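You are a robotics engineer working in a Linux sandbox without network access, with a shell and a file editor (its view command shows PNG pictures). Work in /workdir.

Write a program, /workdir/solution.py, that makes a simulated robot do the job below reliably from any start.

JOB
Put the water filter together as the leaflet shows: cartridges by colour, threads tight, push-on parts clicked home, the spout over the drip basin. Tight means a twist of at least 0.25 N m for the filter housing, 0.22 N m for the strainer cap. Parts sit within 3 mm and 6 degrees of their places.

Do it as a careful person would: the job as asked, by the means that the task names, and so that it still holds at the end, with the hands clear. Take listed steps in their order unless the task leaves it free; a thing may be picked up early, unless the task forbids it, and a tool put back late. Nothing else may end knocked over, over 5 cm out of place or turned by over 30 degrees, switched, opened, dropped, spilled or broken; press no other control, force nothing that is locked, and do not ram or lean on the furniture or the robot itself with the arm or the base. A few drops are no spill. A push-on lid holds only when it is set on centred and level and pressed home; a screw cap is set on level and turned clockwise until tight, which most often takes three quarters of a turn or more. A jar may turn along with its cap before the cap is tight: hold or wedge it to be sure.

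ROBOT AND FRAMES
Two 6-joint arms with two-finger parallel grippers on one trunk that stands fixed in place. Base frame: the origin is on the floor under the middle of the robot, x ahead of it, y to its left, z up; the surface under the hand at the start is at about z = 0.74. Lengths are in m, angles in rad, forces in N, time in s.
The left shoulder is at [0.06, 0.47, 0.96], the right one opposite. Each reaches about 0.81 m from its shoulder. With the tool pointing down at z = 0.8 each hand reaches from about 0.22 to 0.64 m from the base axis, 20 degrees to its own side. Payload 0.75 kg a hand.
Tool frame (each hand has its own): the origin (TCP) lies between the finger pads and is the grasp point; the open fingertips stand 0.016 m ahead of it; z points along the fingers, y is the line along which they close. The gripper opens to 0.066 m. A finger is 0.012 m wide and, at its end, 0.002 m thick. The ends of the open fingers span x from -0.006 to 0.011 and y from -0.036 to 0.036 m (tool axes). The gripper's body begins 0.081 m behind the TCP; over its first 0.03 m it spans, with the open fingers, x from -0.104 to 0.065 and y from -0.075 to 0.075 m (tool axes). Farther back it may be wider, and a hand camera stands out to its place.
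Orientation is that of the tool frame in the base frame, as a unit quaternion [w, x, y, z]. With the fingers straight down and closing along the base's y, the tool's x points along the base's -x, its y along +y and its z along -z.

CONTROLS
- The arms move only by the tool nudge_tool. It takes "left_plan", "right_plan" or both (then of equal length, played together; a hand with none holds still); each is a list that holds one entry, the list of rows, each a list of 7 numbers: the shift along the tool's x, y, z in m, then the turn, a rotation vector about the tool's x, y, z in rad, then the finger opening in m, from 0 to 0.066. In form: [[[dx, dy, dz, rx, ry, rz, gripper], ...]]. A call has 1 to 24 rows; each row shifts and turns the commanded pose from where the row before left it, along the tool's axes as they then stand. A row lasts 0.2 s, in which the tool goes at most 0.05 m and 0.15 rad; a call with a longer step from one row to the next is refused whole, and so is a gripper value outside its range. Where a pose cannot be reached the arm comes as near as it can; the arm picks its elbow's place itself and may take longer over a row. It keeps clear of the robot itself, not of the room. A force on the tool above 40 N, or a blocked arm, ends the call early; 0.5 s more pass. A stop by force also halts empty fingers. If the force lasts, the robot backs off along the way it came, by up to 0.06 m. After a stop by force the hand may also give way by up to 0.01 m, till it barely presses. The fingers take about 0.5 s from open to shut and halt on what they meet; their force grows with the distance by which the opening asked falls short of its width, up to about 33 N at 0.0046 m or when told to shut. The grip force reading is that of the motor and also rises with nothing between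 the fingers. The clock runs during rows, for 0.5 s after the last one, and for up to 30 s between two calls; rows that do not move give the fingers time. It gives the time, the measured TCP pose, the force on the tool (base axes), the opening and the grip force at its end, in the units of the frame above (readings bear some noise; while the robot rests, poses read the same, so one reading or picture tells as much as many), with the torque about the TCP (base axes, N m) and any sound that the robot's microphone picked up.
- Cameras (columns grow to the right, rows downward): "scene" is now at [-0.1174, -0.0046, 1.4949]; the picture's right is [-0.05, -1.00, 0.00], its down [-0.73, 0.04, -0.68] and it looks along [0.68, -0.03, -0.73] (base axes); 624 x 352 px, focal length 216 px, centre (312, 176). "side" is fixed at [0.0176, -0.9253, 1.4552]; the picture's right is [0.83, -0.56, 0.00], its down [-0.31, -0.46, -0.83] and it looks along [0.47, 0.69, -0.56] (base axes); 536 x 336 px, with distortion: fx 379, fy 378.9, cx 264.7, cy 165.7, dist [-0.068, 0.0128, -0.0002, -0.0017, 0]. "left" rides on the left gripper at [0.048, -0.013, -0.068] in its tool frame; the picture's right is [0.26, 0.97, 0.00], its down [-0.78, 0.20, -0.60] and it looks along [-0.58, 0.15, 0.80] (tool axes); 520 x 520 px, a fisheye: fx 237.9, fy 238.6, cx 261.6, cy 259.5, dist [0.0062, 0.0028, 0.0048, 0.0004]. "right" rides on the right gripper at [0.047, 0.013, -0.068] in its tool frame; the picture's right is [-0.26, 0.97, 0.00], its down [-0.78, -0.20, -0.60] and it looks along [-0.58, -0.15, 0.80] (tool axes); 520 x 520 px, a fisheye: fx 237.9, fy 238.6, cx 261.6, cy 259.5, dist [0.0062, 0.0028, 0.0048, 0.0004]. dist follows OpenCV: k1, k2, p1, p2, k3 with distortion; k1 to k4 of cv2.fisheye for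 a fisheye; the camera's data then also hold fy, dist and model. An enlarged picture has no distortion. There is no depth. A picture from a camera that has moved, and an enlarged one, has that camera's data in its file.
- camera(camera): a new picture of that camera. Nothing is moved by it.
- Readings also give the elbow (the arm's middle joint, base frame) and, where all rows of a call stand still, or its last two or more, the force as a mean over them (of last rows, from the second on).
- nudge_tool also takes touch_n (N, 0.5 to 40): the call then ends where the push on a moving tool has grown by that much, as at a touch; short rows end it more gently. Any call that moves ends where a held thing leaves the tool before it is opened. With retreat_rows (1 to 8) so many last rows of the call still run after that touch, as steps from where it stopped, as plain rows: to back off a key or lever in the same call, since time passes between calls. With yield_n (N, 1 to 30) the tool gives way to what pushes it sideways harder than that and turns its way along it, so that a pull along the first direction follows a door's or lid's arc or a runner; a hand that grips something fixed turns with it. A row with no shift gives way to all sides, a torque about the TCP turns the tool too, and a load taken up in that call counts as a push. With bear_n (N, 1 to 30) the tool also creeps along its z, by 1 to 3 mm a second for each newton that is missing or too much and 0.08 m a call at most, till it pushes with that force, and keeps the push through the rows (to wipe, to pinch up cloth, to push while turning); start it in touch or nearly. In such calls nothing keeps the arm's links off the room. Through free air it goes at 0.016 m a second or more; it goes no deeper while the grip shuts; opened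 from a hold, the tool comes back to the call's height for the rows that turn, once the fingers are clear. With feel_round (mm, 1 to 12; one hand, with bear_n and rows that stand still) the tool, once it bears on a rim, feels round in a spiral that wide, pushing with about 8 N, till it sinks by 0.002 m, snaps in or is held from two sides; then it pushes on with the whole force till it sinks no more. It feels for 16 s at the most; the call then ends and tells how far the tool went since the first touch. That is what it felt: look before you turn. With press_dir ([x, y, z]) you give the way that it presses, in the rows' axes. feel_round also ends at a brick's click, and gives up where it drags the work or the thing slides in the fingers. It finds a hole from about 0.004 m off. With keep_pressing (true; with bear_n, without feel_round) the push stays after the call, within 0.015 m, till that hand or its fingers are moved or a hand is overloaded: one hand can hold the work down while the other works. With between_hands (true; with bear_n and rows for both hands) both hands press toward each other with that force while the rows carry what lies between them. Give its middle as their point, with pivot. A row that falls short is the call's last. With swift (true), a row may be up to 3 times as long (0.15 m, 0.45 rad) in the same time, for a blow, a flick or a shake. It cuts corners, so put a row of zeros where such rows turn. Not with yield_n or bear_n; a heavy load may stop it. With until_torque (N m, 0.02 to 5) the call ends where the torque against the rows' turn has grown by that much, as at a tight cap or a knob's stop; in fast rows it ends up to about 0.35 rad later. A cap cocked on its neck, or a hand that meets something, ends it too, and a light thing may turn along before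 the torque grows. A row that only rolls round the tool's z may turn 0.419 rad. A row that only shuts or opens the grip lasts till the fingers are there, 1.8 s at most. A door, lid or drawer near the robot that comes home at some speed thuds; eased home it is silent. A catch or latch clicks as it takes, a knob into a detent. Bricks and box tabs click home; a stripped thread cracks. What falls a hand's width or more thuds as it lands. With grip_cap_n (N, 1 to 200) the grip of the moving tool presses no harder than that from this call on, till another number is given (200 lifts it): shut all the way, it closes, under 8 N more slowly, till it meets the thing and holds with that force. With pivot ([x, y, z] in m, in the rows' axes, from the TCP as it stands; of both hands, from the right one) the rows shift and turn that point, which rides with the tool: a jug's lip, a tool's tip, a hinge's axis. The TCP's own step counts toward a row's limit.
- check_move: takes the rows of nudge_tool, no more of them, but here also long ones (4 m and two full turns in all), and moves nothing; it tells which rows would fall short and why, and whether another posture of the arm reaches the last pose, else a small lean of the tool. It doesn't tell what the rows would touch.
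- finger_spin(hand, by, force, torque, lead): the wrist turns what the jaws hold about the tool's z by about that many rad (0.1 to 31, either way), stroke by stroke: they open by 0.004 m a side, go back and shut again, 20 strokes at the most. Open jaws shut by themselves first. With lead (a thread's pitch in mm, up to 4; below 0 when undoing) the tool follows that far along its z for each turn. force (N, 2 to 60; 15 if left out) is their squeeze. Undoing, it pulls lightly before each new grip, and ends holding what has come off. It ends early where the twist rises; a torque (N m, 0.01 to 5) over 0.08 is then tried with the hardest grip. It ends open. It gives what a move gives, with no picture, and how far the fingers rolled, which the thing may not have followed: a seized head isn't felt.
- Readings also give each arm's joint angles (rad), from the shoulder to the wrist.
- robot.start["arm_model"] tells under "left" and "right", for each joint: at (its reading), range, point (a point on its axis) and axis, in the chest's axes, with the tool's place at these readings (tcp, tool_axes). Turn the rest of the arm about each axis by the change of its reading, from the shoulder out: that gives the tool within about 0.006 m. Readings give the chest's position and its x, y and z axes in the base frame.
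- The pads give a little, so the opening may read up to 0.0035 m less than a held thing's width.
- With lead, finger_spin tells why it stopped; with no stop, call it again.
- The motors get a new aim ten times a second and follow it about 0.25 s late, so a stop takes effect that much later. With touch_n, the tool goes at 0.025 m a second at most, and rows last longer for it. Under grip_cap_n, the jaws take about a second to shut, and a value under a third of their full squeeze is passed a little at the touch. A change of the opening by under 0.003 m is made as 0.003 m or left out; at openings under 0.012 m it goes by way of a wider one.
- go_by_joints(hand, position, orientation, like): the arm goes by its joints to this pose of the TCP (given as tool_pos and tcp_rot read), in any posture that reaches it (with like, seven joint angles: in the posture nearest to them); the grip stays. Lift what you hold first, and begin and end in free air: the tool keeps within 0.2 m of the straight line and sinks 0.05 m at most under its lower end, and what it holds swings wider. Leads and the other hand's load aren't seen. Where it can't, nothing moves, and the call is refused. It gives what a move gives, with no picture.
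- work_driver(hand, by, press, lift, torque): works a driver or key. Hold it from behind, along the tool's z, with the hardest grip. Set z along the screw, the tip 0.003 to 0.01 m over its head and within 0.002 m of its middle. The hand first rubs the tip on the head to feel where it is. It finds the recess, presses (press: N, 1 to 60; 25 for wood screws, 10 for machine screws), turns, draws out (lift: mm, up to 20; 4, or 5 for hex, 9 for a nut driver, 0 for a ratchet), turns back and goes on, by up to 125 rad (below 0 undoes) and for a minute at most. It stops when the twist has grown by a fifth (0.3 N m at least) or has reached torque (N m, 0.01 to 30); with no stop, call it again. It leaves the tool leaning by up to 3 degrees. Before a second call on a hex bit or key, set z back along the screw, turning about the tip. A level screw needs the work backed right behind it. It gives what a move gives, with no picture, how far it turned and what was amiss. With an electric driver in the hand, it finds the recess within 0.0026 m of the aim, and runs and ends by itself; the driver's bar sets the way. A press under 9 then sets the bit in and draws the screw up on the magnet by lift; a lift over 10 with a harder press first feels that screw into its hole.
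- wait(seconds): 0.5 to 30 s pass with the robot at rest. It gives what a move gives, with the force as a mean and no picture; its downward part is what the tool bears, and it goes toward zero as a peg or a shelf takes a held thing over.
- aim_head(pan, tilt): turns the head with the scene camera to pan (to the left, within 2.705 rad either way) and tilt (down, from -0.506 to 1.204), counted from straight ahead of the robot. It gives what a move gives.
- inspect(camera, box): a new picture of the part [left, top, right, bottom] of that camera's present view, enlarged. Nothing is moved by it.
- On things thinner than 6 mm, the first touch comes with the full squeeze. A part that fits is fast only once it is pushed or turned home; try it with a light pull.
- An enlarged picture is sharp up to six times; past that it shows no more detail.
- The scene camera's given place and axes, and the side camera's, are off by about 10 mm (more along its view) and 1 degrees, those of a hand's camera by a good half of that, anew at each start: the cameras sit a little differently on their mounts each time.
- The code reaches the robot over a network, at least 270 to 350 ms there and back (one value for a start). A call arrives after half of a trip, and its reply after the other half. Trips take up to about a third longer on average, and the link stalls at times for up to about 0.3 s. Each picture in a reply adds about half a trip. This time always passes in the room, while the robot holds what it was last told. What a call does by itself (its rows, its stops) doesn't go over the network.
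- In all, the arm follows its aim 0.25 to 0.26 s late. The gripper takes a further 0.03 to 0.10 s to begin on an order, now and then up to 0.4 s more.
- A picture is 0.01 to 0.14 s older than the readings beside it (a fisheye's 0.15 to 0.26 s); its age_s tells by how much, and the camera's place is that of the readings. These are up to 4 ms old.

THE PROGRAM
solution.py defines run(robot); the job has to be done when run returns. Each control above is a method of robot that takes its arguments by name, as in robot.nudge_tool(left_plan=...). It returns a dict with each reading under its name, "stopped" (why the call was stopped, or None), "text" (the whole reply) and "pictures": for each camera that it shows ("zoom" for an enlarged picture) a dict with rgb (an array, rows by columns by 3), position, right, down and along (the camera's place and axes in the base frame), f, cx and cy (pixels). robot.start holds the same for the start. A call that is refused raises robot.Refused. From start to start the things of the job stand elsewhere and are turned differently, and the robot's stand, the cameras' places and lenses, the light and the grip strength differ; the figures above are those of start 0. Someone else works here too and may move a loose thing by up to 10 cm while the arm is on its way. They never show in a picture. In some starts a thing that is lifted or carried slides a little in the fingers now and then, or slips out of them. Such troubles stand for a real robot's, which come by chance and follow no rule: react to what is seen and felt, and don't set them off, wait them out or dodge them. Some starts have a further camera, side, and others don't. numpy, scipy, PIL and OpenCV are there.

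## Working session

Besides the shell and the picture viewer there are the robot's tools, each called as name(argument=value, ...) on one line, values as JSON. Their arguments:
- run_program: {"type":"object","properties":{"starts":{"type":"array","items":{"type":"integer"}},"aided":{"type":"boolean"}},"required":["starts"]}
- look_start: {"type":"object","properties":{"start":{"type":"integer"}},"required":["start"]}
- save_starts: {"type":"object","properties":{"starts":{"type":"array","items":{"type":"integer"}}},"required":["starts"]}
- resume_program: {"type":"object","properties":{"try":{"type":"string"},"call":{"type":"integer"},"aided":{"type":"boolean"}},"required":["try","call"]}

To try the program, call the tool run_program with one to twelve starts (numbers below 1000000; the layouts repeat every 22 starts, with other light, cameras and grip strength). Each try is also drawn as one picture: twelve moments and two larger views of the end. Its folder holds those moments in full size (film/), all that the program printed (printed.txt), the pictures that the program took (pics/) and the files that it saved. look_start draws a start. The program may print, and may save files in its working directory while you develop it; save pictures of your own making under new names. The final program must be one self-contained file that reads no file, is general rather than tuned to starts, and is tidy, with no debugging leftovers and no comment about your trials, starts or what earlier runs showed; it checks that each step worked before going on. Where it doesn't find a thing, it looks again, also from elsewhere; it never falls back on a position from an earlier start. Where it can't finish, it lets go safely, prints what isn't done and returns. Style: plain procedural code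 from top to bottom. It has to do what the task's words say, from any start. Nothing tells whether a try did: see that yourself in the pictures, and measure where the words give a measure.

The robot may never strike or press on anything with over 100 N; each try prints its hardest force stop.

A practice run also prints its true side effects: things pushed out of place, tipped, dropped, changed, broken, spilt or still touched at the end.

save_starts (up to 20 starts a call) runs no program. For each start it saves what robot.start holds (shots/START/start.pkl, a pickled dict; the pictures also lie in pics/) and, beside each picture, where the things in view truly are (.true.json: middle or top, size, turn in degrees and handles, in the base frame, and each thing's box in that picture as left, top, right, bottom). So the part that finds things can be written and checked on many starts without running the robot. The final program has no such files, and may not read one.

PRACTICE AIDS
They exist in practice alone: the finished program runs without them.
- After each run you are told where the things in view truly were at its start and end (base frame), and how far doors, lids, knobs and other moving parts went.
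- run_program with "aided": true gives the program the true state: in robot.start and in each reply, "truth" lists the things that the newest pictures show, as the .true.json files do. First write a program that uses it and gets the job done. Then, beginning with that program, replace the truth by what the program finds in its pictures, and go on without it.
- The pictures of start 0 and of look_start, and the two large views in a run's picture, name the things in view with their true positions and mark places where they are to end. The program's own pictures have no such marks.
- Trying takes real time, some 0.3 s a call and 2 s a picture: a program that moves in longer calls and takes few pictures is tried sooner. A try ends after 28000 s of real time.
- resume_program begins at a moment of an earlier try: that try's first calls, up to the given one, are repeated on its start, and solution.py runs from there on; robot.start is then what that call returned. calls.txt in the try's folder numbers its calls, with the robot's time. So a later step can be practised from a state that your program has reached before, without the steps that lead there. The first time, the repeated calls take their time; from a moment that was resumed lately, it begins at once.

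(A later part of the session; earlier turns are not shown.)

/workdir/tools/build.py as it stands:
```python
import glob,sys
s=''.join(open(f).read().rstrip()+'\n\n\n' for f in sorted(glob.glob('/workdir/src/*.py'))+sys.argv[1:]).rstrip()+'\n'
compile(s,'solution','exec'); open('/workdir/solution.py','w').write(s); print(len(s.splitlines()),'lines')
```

```bash
cd /workdir && ls && wc -l src/*.py
```

```text
exp
pics
runs
shots
solution.py
src
src_027.tgz
src_028.tgz
src_031.tgz
src_032.tgz
src_033.tgz
start0
tools
view
   111 src/a_geometry.py
   109 src/b_solids.py
   171 src/c_things.py
   144 src/d_pictures.py
   324 src/e_arm.py
   164 src/f_find.py
   288 src/g_plan.py
   237 src/h_survey.py
   242 src/i_handling.py
   119 src/ia_freeing.py
   395 src/j_mounting.py
    86 src/k_run.py
  2390 total
```

```bash
cd /workdir && cat src/j_mounting.py
```

```text
# ---------------------------------------------------------------- putting a held part on its seat

# The joints stick and have play, so a part comes to its seat from one side only, in two long steps, and with the elbow at rest.
RUN_UP, ELBOW_SLACK = np.array([0.001, 0.003]), (-0.009, 0.002)
HOVER = 0.014
TRIAL_OFFSETS = 0.0008 * np.array([(0, 0), (1, 0), (-1, 0), (0, 0), (0, 1), (0, -1), (2, 0), (-2, 0), (1, 1), (-1, -1), (1, -1), (-1, 1),
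                                   (0, 0), (3, 0), (-3, 0), (0, 2), (0, -2), (2, 1), (-2, -1), (2, -1), (-2, 1)])
PRESS_FORCES = (20, 28, 33, 33)


def level_axes(hand, T):
    """The level directions at T in towards a hand's shoulder and across."""
    inward = unit((shoulder(hand) - T[:3, 3]) * [1, 1, 0])
    return np.array([inward, np.cross(UP, inward)])


def foot_of(kind):
    return surface_points(kind)[:, 2].min() * UP


def still_to_go(hand, T):
    """How far the foot of the held part is from its place at T: inwards, across and down."""
    foot = foot_of(ARMS[hand]["holds"]["kind"])
    return np.vstack([level_axes(hand, T), -UP]) @ (apply(T, foot) - apply(held_pose(hand), foot))


def sinking(hand):
    """How the held part's foot, and how the commanded pose, shift with the aims of the three big joints while the elbow sticks."""
    arm = ARMS[hand]
    T, points, _ = chain(hand, arm["angles"])
    foot = apply(T, apply(arm["grip"], foot_of(arm["holds"]["kind"])))
    at_wrist, at_foot = [jacobian(hand, arm["angles"], point)[:3, :3] for point in (points[3], foot)]
    return at_wrist - at_foot * [0, 0, 1], at_wrist


def line_up(robot, hand, seat, seen, height, run_up):
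    """Holds the part this high over its seat, with or without the run-up to it, going by pictures that show both.

    Returns the seat as the hand sees it, or None if the part is gone or has slid so that it can't be put on.
    """
    arm = ARMS[hand]
    part, axes = arm["holds"], level_axes(hand, seen)
    rise = 0.005 if part["kind"] == "ring" else 0.014
    for attempt in range(4):
        shifts = sinking(hand)[1][:, 1:]
        by_shoulder, by_elbow = np.clip(axes[0] @ shifts / -shifts[2], -1, 1)
        short_by = run_up * (RUN_UP + [by_shoulder * (height - part["sink"]), 0])
        ready = shifted(seen, height * UP - short_by @ axes) @ inv(arm["grip"])
        above = shifted(ready, rise * UP - run_up * np.array([rise * (by_shoulder + by_elbow) / 2, RUN_UP[1]]) @ axes)
        if height_over(hand, seen) < height - 0.004:
            slide(robot, hand, shifted(tool(hand), (above - tool(hand))[2, 3] * UP), stride=0.005)
        held_back = not (still_held(robot, hand) and slide(robot, hand, above, ready, stride=0.004))
        if not still_held(robot, hand) or held_back and attempt == 3:
            return None
        views = [look(robot, hand), look_at(robot, hand, part["kind"], held_pose(hand))]
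        see_grip(hand, views)
        seen = see_base(hand, views) @ seat
        if np.isinf(tool_costs(hand, seen[None] @ inv(arm["grip"]), arm["width"], surroundings(), height, True)[0]):
            return None
        to_go, askew = still_to_go(hand, seen) - [*short_by, height], difference(seen, held_pose(hand))[3:] / DEG
        square = np.hypot(*askew[:2]) < 1.5 and (abs(askew[2]) < 0.7 or len(spins(part["kind"])) != 4)
        if square and (abs(to_go) < ([0.0016, 0.003, 0.005] if run_up else [0.003, 0.003, 0.006])).all():
            break
    return seen


def lower(robot, hand, T):
    """Lowers the held part past the rim of its seat at T and, unless it is stopped there, right down. Returns how high it stays."""
    rim, axes, slack = ARMS[hand]["holds"]["sink"], np.vstack([level_axes(hand, T), -UP]), 0
    for last in (False, True):
        moves, commands = sinking(hand)
        moves, to_go = axes @ moves, still_to_go(hand, T) - [0, 0, rim]
        step = np.linalg.solve(moves, to_go)
        step[0] *= not last or step[0] * ARMS[hand]["way"][0] > 0.001
        step[2] = np.clip(step[2] * (1 + 0.5 * last) + slack, *ELBOW_SLACK) - slack
        step[1] += ((to_go[2] + 0.006 if last else to_go[2] / 2) - moves[2] @ step) / moves[2, 1]
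        slack += step[2]
        glide(robot, hand, commands @ step)
        if not still_held(robot, hand):
            return np.inf
    if 0.001 < still_to_go(hand, T)[2] < rim - 0.0025:
        glide(robot, hand, -(still_to_go(hand, T)[2] + 0.004) * UP)
    if not still_held(robot, hand):
        return np.inf
    to_go = still_to_go(hand, T)
    return to_go[2] if np.hypot(*to_go[:2]) < 0.006 else rim


def put_on(robot, hand, seen):
    """Brings the held part down on its seat; where it meets the rim it is raised and tried again. False if it has to be regripped."""
    arm = ARMS[hand]
    part, seat = arm["holds"], inv(ROOM["base"]) @ seen
    hover = part["sink"] + HOVER * (0.6 if part["kind"] == "ring" else 1)
    if part["kind"] in HEADROOM:
        seen = line_up(robot, hand, seat, seen, headroom(part), False)
        if seen is None or not slide(robot, hand, shifted(seen, (hover + 0.008) * UP) @ inv(arm["grip"]), stride=0.006):
            return False
    axes = level_axes(hand, seen) @ ROOM["base"][:3, :3]
    for offset in TRIAL_OFFSETS:
        seen = line_up(robot, hand, shifted(seat, offset @ axes), seen, hover, True)
        if seen is None:
            return False
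        height = lower(robot, hand, seen)
        if 0.003 < height < part["sink"] - 0.006 and part["kind"] != "ring":
            push(robot, hand, apply(arm["grip"], np.zeros(3)), 12)
            height = min(height_over(hand, seen), 0.002)
        if not still_held(robot, hand) or height_over(hand, seen) > part["sink"] + 0.008:
            return False
        if height < (0.009 if part["kind"] == "ring" else 0.003):
            let_go(robot, hand)
            return True
    return False


def clicked(part):
    return part["kind"] in CLICKED and HEARD["clicks"] > part["clicks"]


def see_turn(hand, views, part, within):
    """Notes which way a seated elbow or spout points, trying all ways within an angle, since it can spin in the fingers."""
    noted, others = pose(seat_of(part)[:3, 3], levelled(part["T"])[:3, :3]), hidden_by(hand, views[0], part)
    fits = [(fit(views, moved(T, SHAPES[part["kind"]]), others, T[:3, 3], np.diag([0.0007, 0.0007, 0.001, 0.04, 0.04, 0.1]), 24), T)
            for T in noted @ pose(R=rot_z(np.arange(-within, within, 6 * DEG)))]
    (motion, share, _, _), T = max(fits, key=lambda result: (result[0][1] - 0.3) * result[0][2] ** 0.5)
    if share > 0.42:
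        part["T"] = motion @ T


def seated(robot, hand, part):
    """Looks whether a part that was let go rests on its seat, however it is turned about its axis, and notes where it is."""
    kind, released = part["kind"], inv(ROOM["base"]) @ part["T"]
    part.update(T=ROOM["base"] @ pose(part["seat"][:3, 3], levelled(released)[:3, :3]), on=True)
    views = [look(robot, hand), look_at(robot, hand, kind, part["T"])]
    views = as_if_exact(views, see_base(hand, views))
    others, released = hidden_by(hand, views[0], part), ROOM["base"] @ released
    lean = 0.03 if part["sink"] > 0.01 and kind != "ring" else 0.003
    home, share = fit_part(views, kind, part["T"], others, [0.0007, 0.0007, 0.001, lean, lean, 0.1], 12)
    loose, other = max([fit_part(views, kind, T, others, [0.004, 0.004, 0.004, 0.12, 0.12, 0.1], 32) for T in (part["T"], released)],
                       key=lambda result: result[1])
    off = apply(loose, foot_of(kind)) - apply(part["T"], foot_of(kind))
    astray = (np.hypot(*off[:2]) > 0.003 or off[2] > np.clip(0.4 * part["sink"], 0.0018, 0.003)
              or np.arccos(loose[2, 2]) > 3 * DEG + 2 * lean)
    shown = share > 0.33 and colour_match(classify(balanced(views[0])), moved(home, SHAPES[kind]), others)[1] > 0.08
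    if clicked(part) or shown and not (astray and other > 1.15 * share + 0.02):
        part.update(T=home, level=True)
        if kind == "elbow":
            see_turn(hand, views, part, 36 * DEG)
        return True
    part.update(T=loose if other > 0.4 else None, last=loose, level=False, on=False)
    return False


# ---------------------------------------------------------------- turning and pressing parts home

STROKE_STEP, SWIVEL_SQUEEZE = 8 * DEG, 12


def widest_swing(part, angle):
    """The hand, the grip's width and the tool's poses in the base's frame for the longest swing, of up to angle, about a part's axis."""
    tools, widths, uses = grips(part["kind"])
    solids, best = surroundings(part), (0, None)
    round_part = len(spins(part["kind"])) > 4
    steps = int(abs(angle) / STROKE_STEP - 0.01) + 1
    turns = np.arange(steps + 1 + 45 * round_part) * angle / steps
    for hand, width in itertools.product(SIDE, np.unique(widths[uses == TURNING])):
        swings = levelled(part["T"]) @ pose(R=rot_z(turns)) @ tools[(uses == TURNING) & (widths == width)][:, None]
        cost = tool_costs(hand, swings.reshape(-1, 4, 4), WIDE_OPEN if round_part else width, solids, 0.01).reshape(swings.shape[:2])
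        fine = (np.maximum(cost[:, 1:], cost[:, :-1]) < 8) & (abs(np.diff(angles_for(hand, swings), axis=1)).max(2) < 0.45)
        for first in range(len(turns) - steps):
            lengths = np.cumprod(fine[:, first:first + steps], 1).sum(1)
            for k in np.flatnonzero(lengths):
                worth = lengths[k] / (1 + 0.1 * cost[k, first:first + lengths[k] + 1].mean())
                if worth > best[0]:
                    best = (worth, (hand, width, inv(ROOM["base"]) @ swings[k, first:first + lengths[k] + 1]))
    return best[1]


def reach_for(robot, hand, at):
    """Goes to where a tool pose, given in the base's frame, is backed off. Returns the base as the hand sees it there."""
    ARMS[hand]["opening"] = WIDE_OPEN
    travel(robot, hand, angles_for(hand, ROOM["base"] @ at @ pose([0, 0, -BACK_OFF])))
    return see_base(hand, [look(robot, hand)])


def stroke(robot, hand, axis, height, steps, twist_wanted):
    """Turns the gripped part clockwise about an upright axis, till the twist stops it. Returns how far, and whether it did.

    The tool is aimed a little below the height at which it came, so that the part stays on its thread. The base is loose
    and gives way to every stroke, so each one also draws it a little back to where it first stood.
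    """
    start = shifted(tool(hand), (min(height - tool(hand)[2, 3], 0) - 0.003) * UP)
    drift = np.clip(0.4 * (ROOM["home"] - ROOM["base"])[:3, 3], -0.003, 0.003)
    poses = [shifted(turned_about(axis, rot_z(-k * STROKE_STEP)) @ start, drift * k / steps) for k in range(1, steps + 1)]
    path = angles_for(hand, np.array(poses))
    reply = follow(robot, hand, path[np.cumprod(~np.isnan(path).any(1)) > 0], rest=0, free=False, until_torque=twist_wanted)
    return -difference(tool(hand), start)[5], "torque" in str(reply["stopped"]) or ARMS[hand]["wrench"][5] > twist_wanted + 0.14


def turn_on(robot, part, plan, sunk, twist_wanted):
    """Turns a part that has sunk this far stroke by stroke, till one ends against the twist and the next does so at once.

    Returns how far the strokes should have screwed it down, whether any of them was stopped, and whether it ended firm.
    """
    pitch, depth, _ = THREADS[part["kind"]]
    hand, width, swing = plan
    arm, steps, wound, stops, firm = ARMS[hand], len(swing) - 1, 0.0, [False], False
    base = reach_for(robot, hand, swing[0])
    approach(robot, hand, shifted(base @ swing[0], -min(sunk, 0.7 * depth) * UP), WIDE_OPEN)
    for _ in range(int((1.2 * depth - sunk) / pitch * 2 * np.pi / STROKE_STEP / steps) + 3):
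        height = tool(hand)[2, 3]
        set_opening(robot, hand, 0, grip_cap_n=200)
        if abs(arm["gap"] - width) > 0.008:
            break
        angle, stopped = stroke(robot, hand, (base @ part["seat"])[:3, 3], height, steps, twist_wanted)
        firm, wound = stopped and stops[-1] and angle < 30 * DEG, wound + angle / (2 * np.pi) * pitch
        stops.append(stopped)
        part["T"], arm["opening"] = shifted(seat_of(part), -min(sunk + wound, depth) * UP), WIDE_OPEN
        ease(robot, hand)
        if firm:
            break
        base = see_base(hand, [look(robot, hand)])
        reached = int(np.clip(angle / STROKE_STEP, 0, steps))
        follow(robot, hand, angles_for(hand, shifted(base @ swing[reached::-1], -min(sunk + wound, 0.7 * depth) * UP)))
    set_opening(robot, hand, WIDE_OPEN)
    ROOM["failed"].append(tool(hand))
    back_off(robot, hand)
    return wound, any(stops), firm


def screw_tight(robot, part):
    """Screws a seated part down till it is firm and seen to be right down. Where it isn't yet, it goes on, from another side if it can.

    A part that is right down and still turns freely has missed its thread; it then counts as not put on.
    """
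    _, depth, twist_wanted = THREADS[part["kind"]]
    sunk, wound, ever_stopped, ROOM["failed"] = 0.0, 0.0, False, []
    for enough in (0.95, 0.9, 0.85, 0.8, 0.75):
        plan = widest_swing(part, -144 * DEG)
        if plan is None:
            break
        more, stopped, firm = turn_on(robot, part, plan, sunk, twist_wanted * (0.85 if wound > depth else 1))
        sunk, wound, ever_stopped = screwed_down(robot, plan[0], part), wound + more, ever_stopped or stopped
        if firm and sunk > 0.6 * depth and max(sunk, wound) > enough * depth:
            return True
        if sunk > 0.6 * depth and wound > 1.7 * depth and not ever_stopped:
            part["on"] = False
            break
    return False


def screwed_down(robot, hand, part):
    """How far a threaded part is seen to have sunk from where it was put on."""
    views = [look(robot, hand), look_at(robot, hand, part["kind"], part["T"])]
    views = as_if_exact(views, see_base(hand, views))
    others, spread = hidden_by(hand, views[0], part), [0.0005, 0.0005, 0.002, 0.003, 0.003, 0.01]
    part["T"] = max([fit_part(views, part["kind"], shifted(seat_of(part), -share * THREADS[part["kind"]][1] * UP), others, spread, 16)
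                     for share in (0, 0.5, 1)], key=lambda result: result[1])[0]
    return (seat_of(part) - part["T"])[2, 3]


def turn_left(part):
    """How far a seated part still has to turn about its axis; for the spout, the way round that keeps it off the housings."""
    clockwise = 90 * DEG * (part["kind"] == "spout")
    return wrap(heading(seat_of(part)[:3, 0]) - heading(part["T"][:3, 0]) + clockwise) - clockwise


def swivel(robot, part):
    """Turns a seated spout or elbow till it points the way that the leaflet shows."""
    for attempt in range(10):
        angle = turn_left(part)
        plan = widest_swing(part, angle) if abs(angle) > (3 + 0.2 * attempt) * DEG else None
        if plan is None:
            break
        hand, width, swing = plan
        grip = inv(ROOM["base"] @ swing[0]) @ levelled(part["T"])
        swing = reach_for(robot, hand, swing[0]) @ swing
        if part["kind"] == "spout":
            views = [look(robot, hand)]
            see_turn(hand, as_if_exact(views, see_base(hand, views)), part, np.pi)
        off = angle - turn_left(part)
        if abs(off) > 7 * DEG:
            continue
        approach(robot, hand, turned_about(seat_of(part)[:3, 3], rot_z(off)) @ swing[0], width)
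        set_opening(robot, hand, 0, grip_cap_n=SWIVEL_SQUEEZE)
        ARMS[hand].update(holds=part, grip=grip, width=width, slipped=False)
        if still_held(robot, hand):
            follow(robot, hand, angles_for(hand, swing[1:]), rest=2, free=False)
        if not still_held(robot, hand):
            back_off(robot, hand)
            return False
        let_go(robot, hand)
        if not seated(robot, hand, part):
            return False
    return abs(turn_left(part)) < 5 * DEG


def pressing_pose(part):
    """The hand, the tool's pose in the base's frame and its point with which a part is best pressed: on its top or the spout's collar."""
    top = 0.032 if part["kind"] == "spout" else surface_points(part["kind"])[:, 2].max()
    tools, points = touching(apply(part["T"], top * UP))
    width = 0.01 if part["kind"] == "spout" else -0.012
    solids = surroundings(part) + shape_of(part)[6:] * (part["kind"] == "spout")
    cost = np.array([tool_costs(hand, tools, width, solids, 0.01) + 4 * angles_for(hand, tools)[:, 3] ** 2 for hand in SIDE])
    side, k = np.unravel_index(np.nanargmin(cost), cost.shape)
    return (list(SIDE)[side], inv(ROOM["base"]) @ tools[k], points[k]) if np.isfinite(cost[side, k]) else None


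def press_home(robot, part):
    """Presses a seated part, harder each time, till it is heard to click."""
    plan = pressing_pose(part)
    if plan is None or clicked(part):
        return clicked(part)
    hand, at, point = plan
    at = reach_for(robot, hand, at) @ at
    if part["kind"] == "spout":
        approach(robot, hand, shifted(at, 0.003 * UP), 0.01)
        set_opening(robot, hand, 0, grip_cap_n=200)
    else:
        ARMS[hand]["opening"] = 0
        slide(robot, hand, shifted(at, 0.012 * UP))
        trim(robot, hand, shifted(at, 0.005 * UP), point, (0.0015, 0.002, 3 * DEG))
        glide(robot, hand, (at - tool(hand))[2, 3] * UP - 0.003 * UP)
    for force in PRESS_FORCES:
        push(robot, hand, point, force)
        if clicked(part):
            break
    if part["kind"] == "spout":
        set_opening(robot, hand, opening_for(0.01))
    else:
        slide(robot, hand, shifted(tool(hand), 0.012 * UP), stride=0.006)
    back_off(robot, hand)
    return clicked(part)


# ---------------------------------------------------------------- one part, from the table to its place

PATIENCE = 9000


def look_over(robot, part):
    """Brings the nearer hand to where its camera has a good view of a part's seat, as near as there is room. Returns that hand."""
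    top = apply(seat_of(part), surface_points(part["kind"])[:, 2].max() * UP)
    hand = min(SIDE, key=lambda side: np.linalg.norm(shoulder(side) - top))
    ARMS[hand]["opening"] = WIDE_OPEN
    postures = np.array([within_reach(hand, pose(top, leaning(heading(top - shoulder(hand)), lean * DEG)) @ pose([0, 0, -back]))
                         for back in (0.08, 0.12, 0.16) for lean in (20, 45)])
    travel(robot, hand, postures[np.minimum(way_clearance(hand, postures, surroundings()), 0.015).argmax()])
    return hand


def bring(robot, part):
    """Takes a part, regrips it on the table where that is needed, and puts it on its seat. True once it is seen to be there."""
    for _ in range(20):
        if HEARD["clock"] > PATIENCE or part["T"] is None and not find_again(robot, part):
            return False
        off = (part["T"] - seat_of(part))[:3, 3]
        if np.linalg.norm(off) < 0.012 and off[2] > -0.0035 and upright(part["T"]):
            if seated(robot, look_over(robot, part), part):
                return True
            if part["T"] is None:
                continue
        plan = plan_grip(part)
        if plan is None:
            if not free_up(robot, part):
                lose(part, part["T"])
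            continue
        hand, at, width, place, _ = plan
        if not take(robot, hand, part, at, width):
            ROOM["failed"].append(at)
            continue
        if place is None:
            seat = carry(robot, hand, seatings(part), headroom(part))
            if seat is not None and put_on(robot, hand, seat) and seated(robot, hand, part):
                return True
            if seat is not None and still_held(robot, hand):
                ROOM["failed"].append(seat @ inv(ARMS[hand]["grip"]))
                slide(robot, hand, shifted(tool(hand), max(headroom(part) - height_over(hand, seat), 0) * UP), stride=0.008)
        if still_held(robot, hand):
            put_down(robot, hand, place)
    return False


def mount_part(robot, part):
    """Does one step of the leaflet and checks it. Where a part doesn't screw down, swivel or click, the step is done again."""
    kind, ROOM["failed"] = part["kind"], []
    for _ in range(5):
        if not bring(robot, part):
            return False
        if kind in THREADS:
            tight = screw_tight(robot, part)
            if tight or part["on"]:
                return tight
        elif (len(spins(kind)) > 1 or swivel(robot, part)) and (kind not in CLICKED or press_home(robot, part)):
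            return True
    return False
```

```bash
cd /workdir && sed -i 's/if abs(angle) > (3 + 0.2 \* attempt) \* DEG else None/if abs(angle) > (2.3 + 0.3 * attempt) * DEG else None/' src/j_mounting.py && grep -n "0.3 \* attempt" src/j_mounting.py && python3 tools/build.py && wc -l solution.py && python3 -c "import ast;ast.parse(open('solution.py').read())" && grep -n "open(\|pickle\|say(\|print(" solution.py; tar czf src_034.tgz src; free -m
```

```text
271:        plan = widest_swing(part, angle) if abs(angle) > (2.3 + 0.3 * attempt) * DEG else None
2404 lines
2404 solution.py
2401:            print("A move could not be made:", trouble)
2404:        print("Not done:", ", ".join(step[0] for step in steps))
               total        used        free      shared  buff/cache   available
Mem:            3984         369        3644          13         189        3615
Swap:              0           0           0
```

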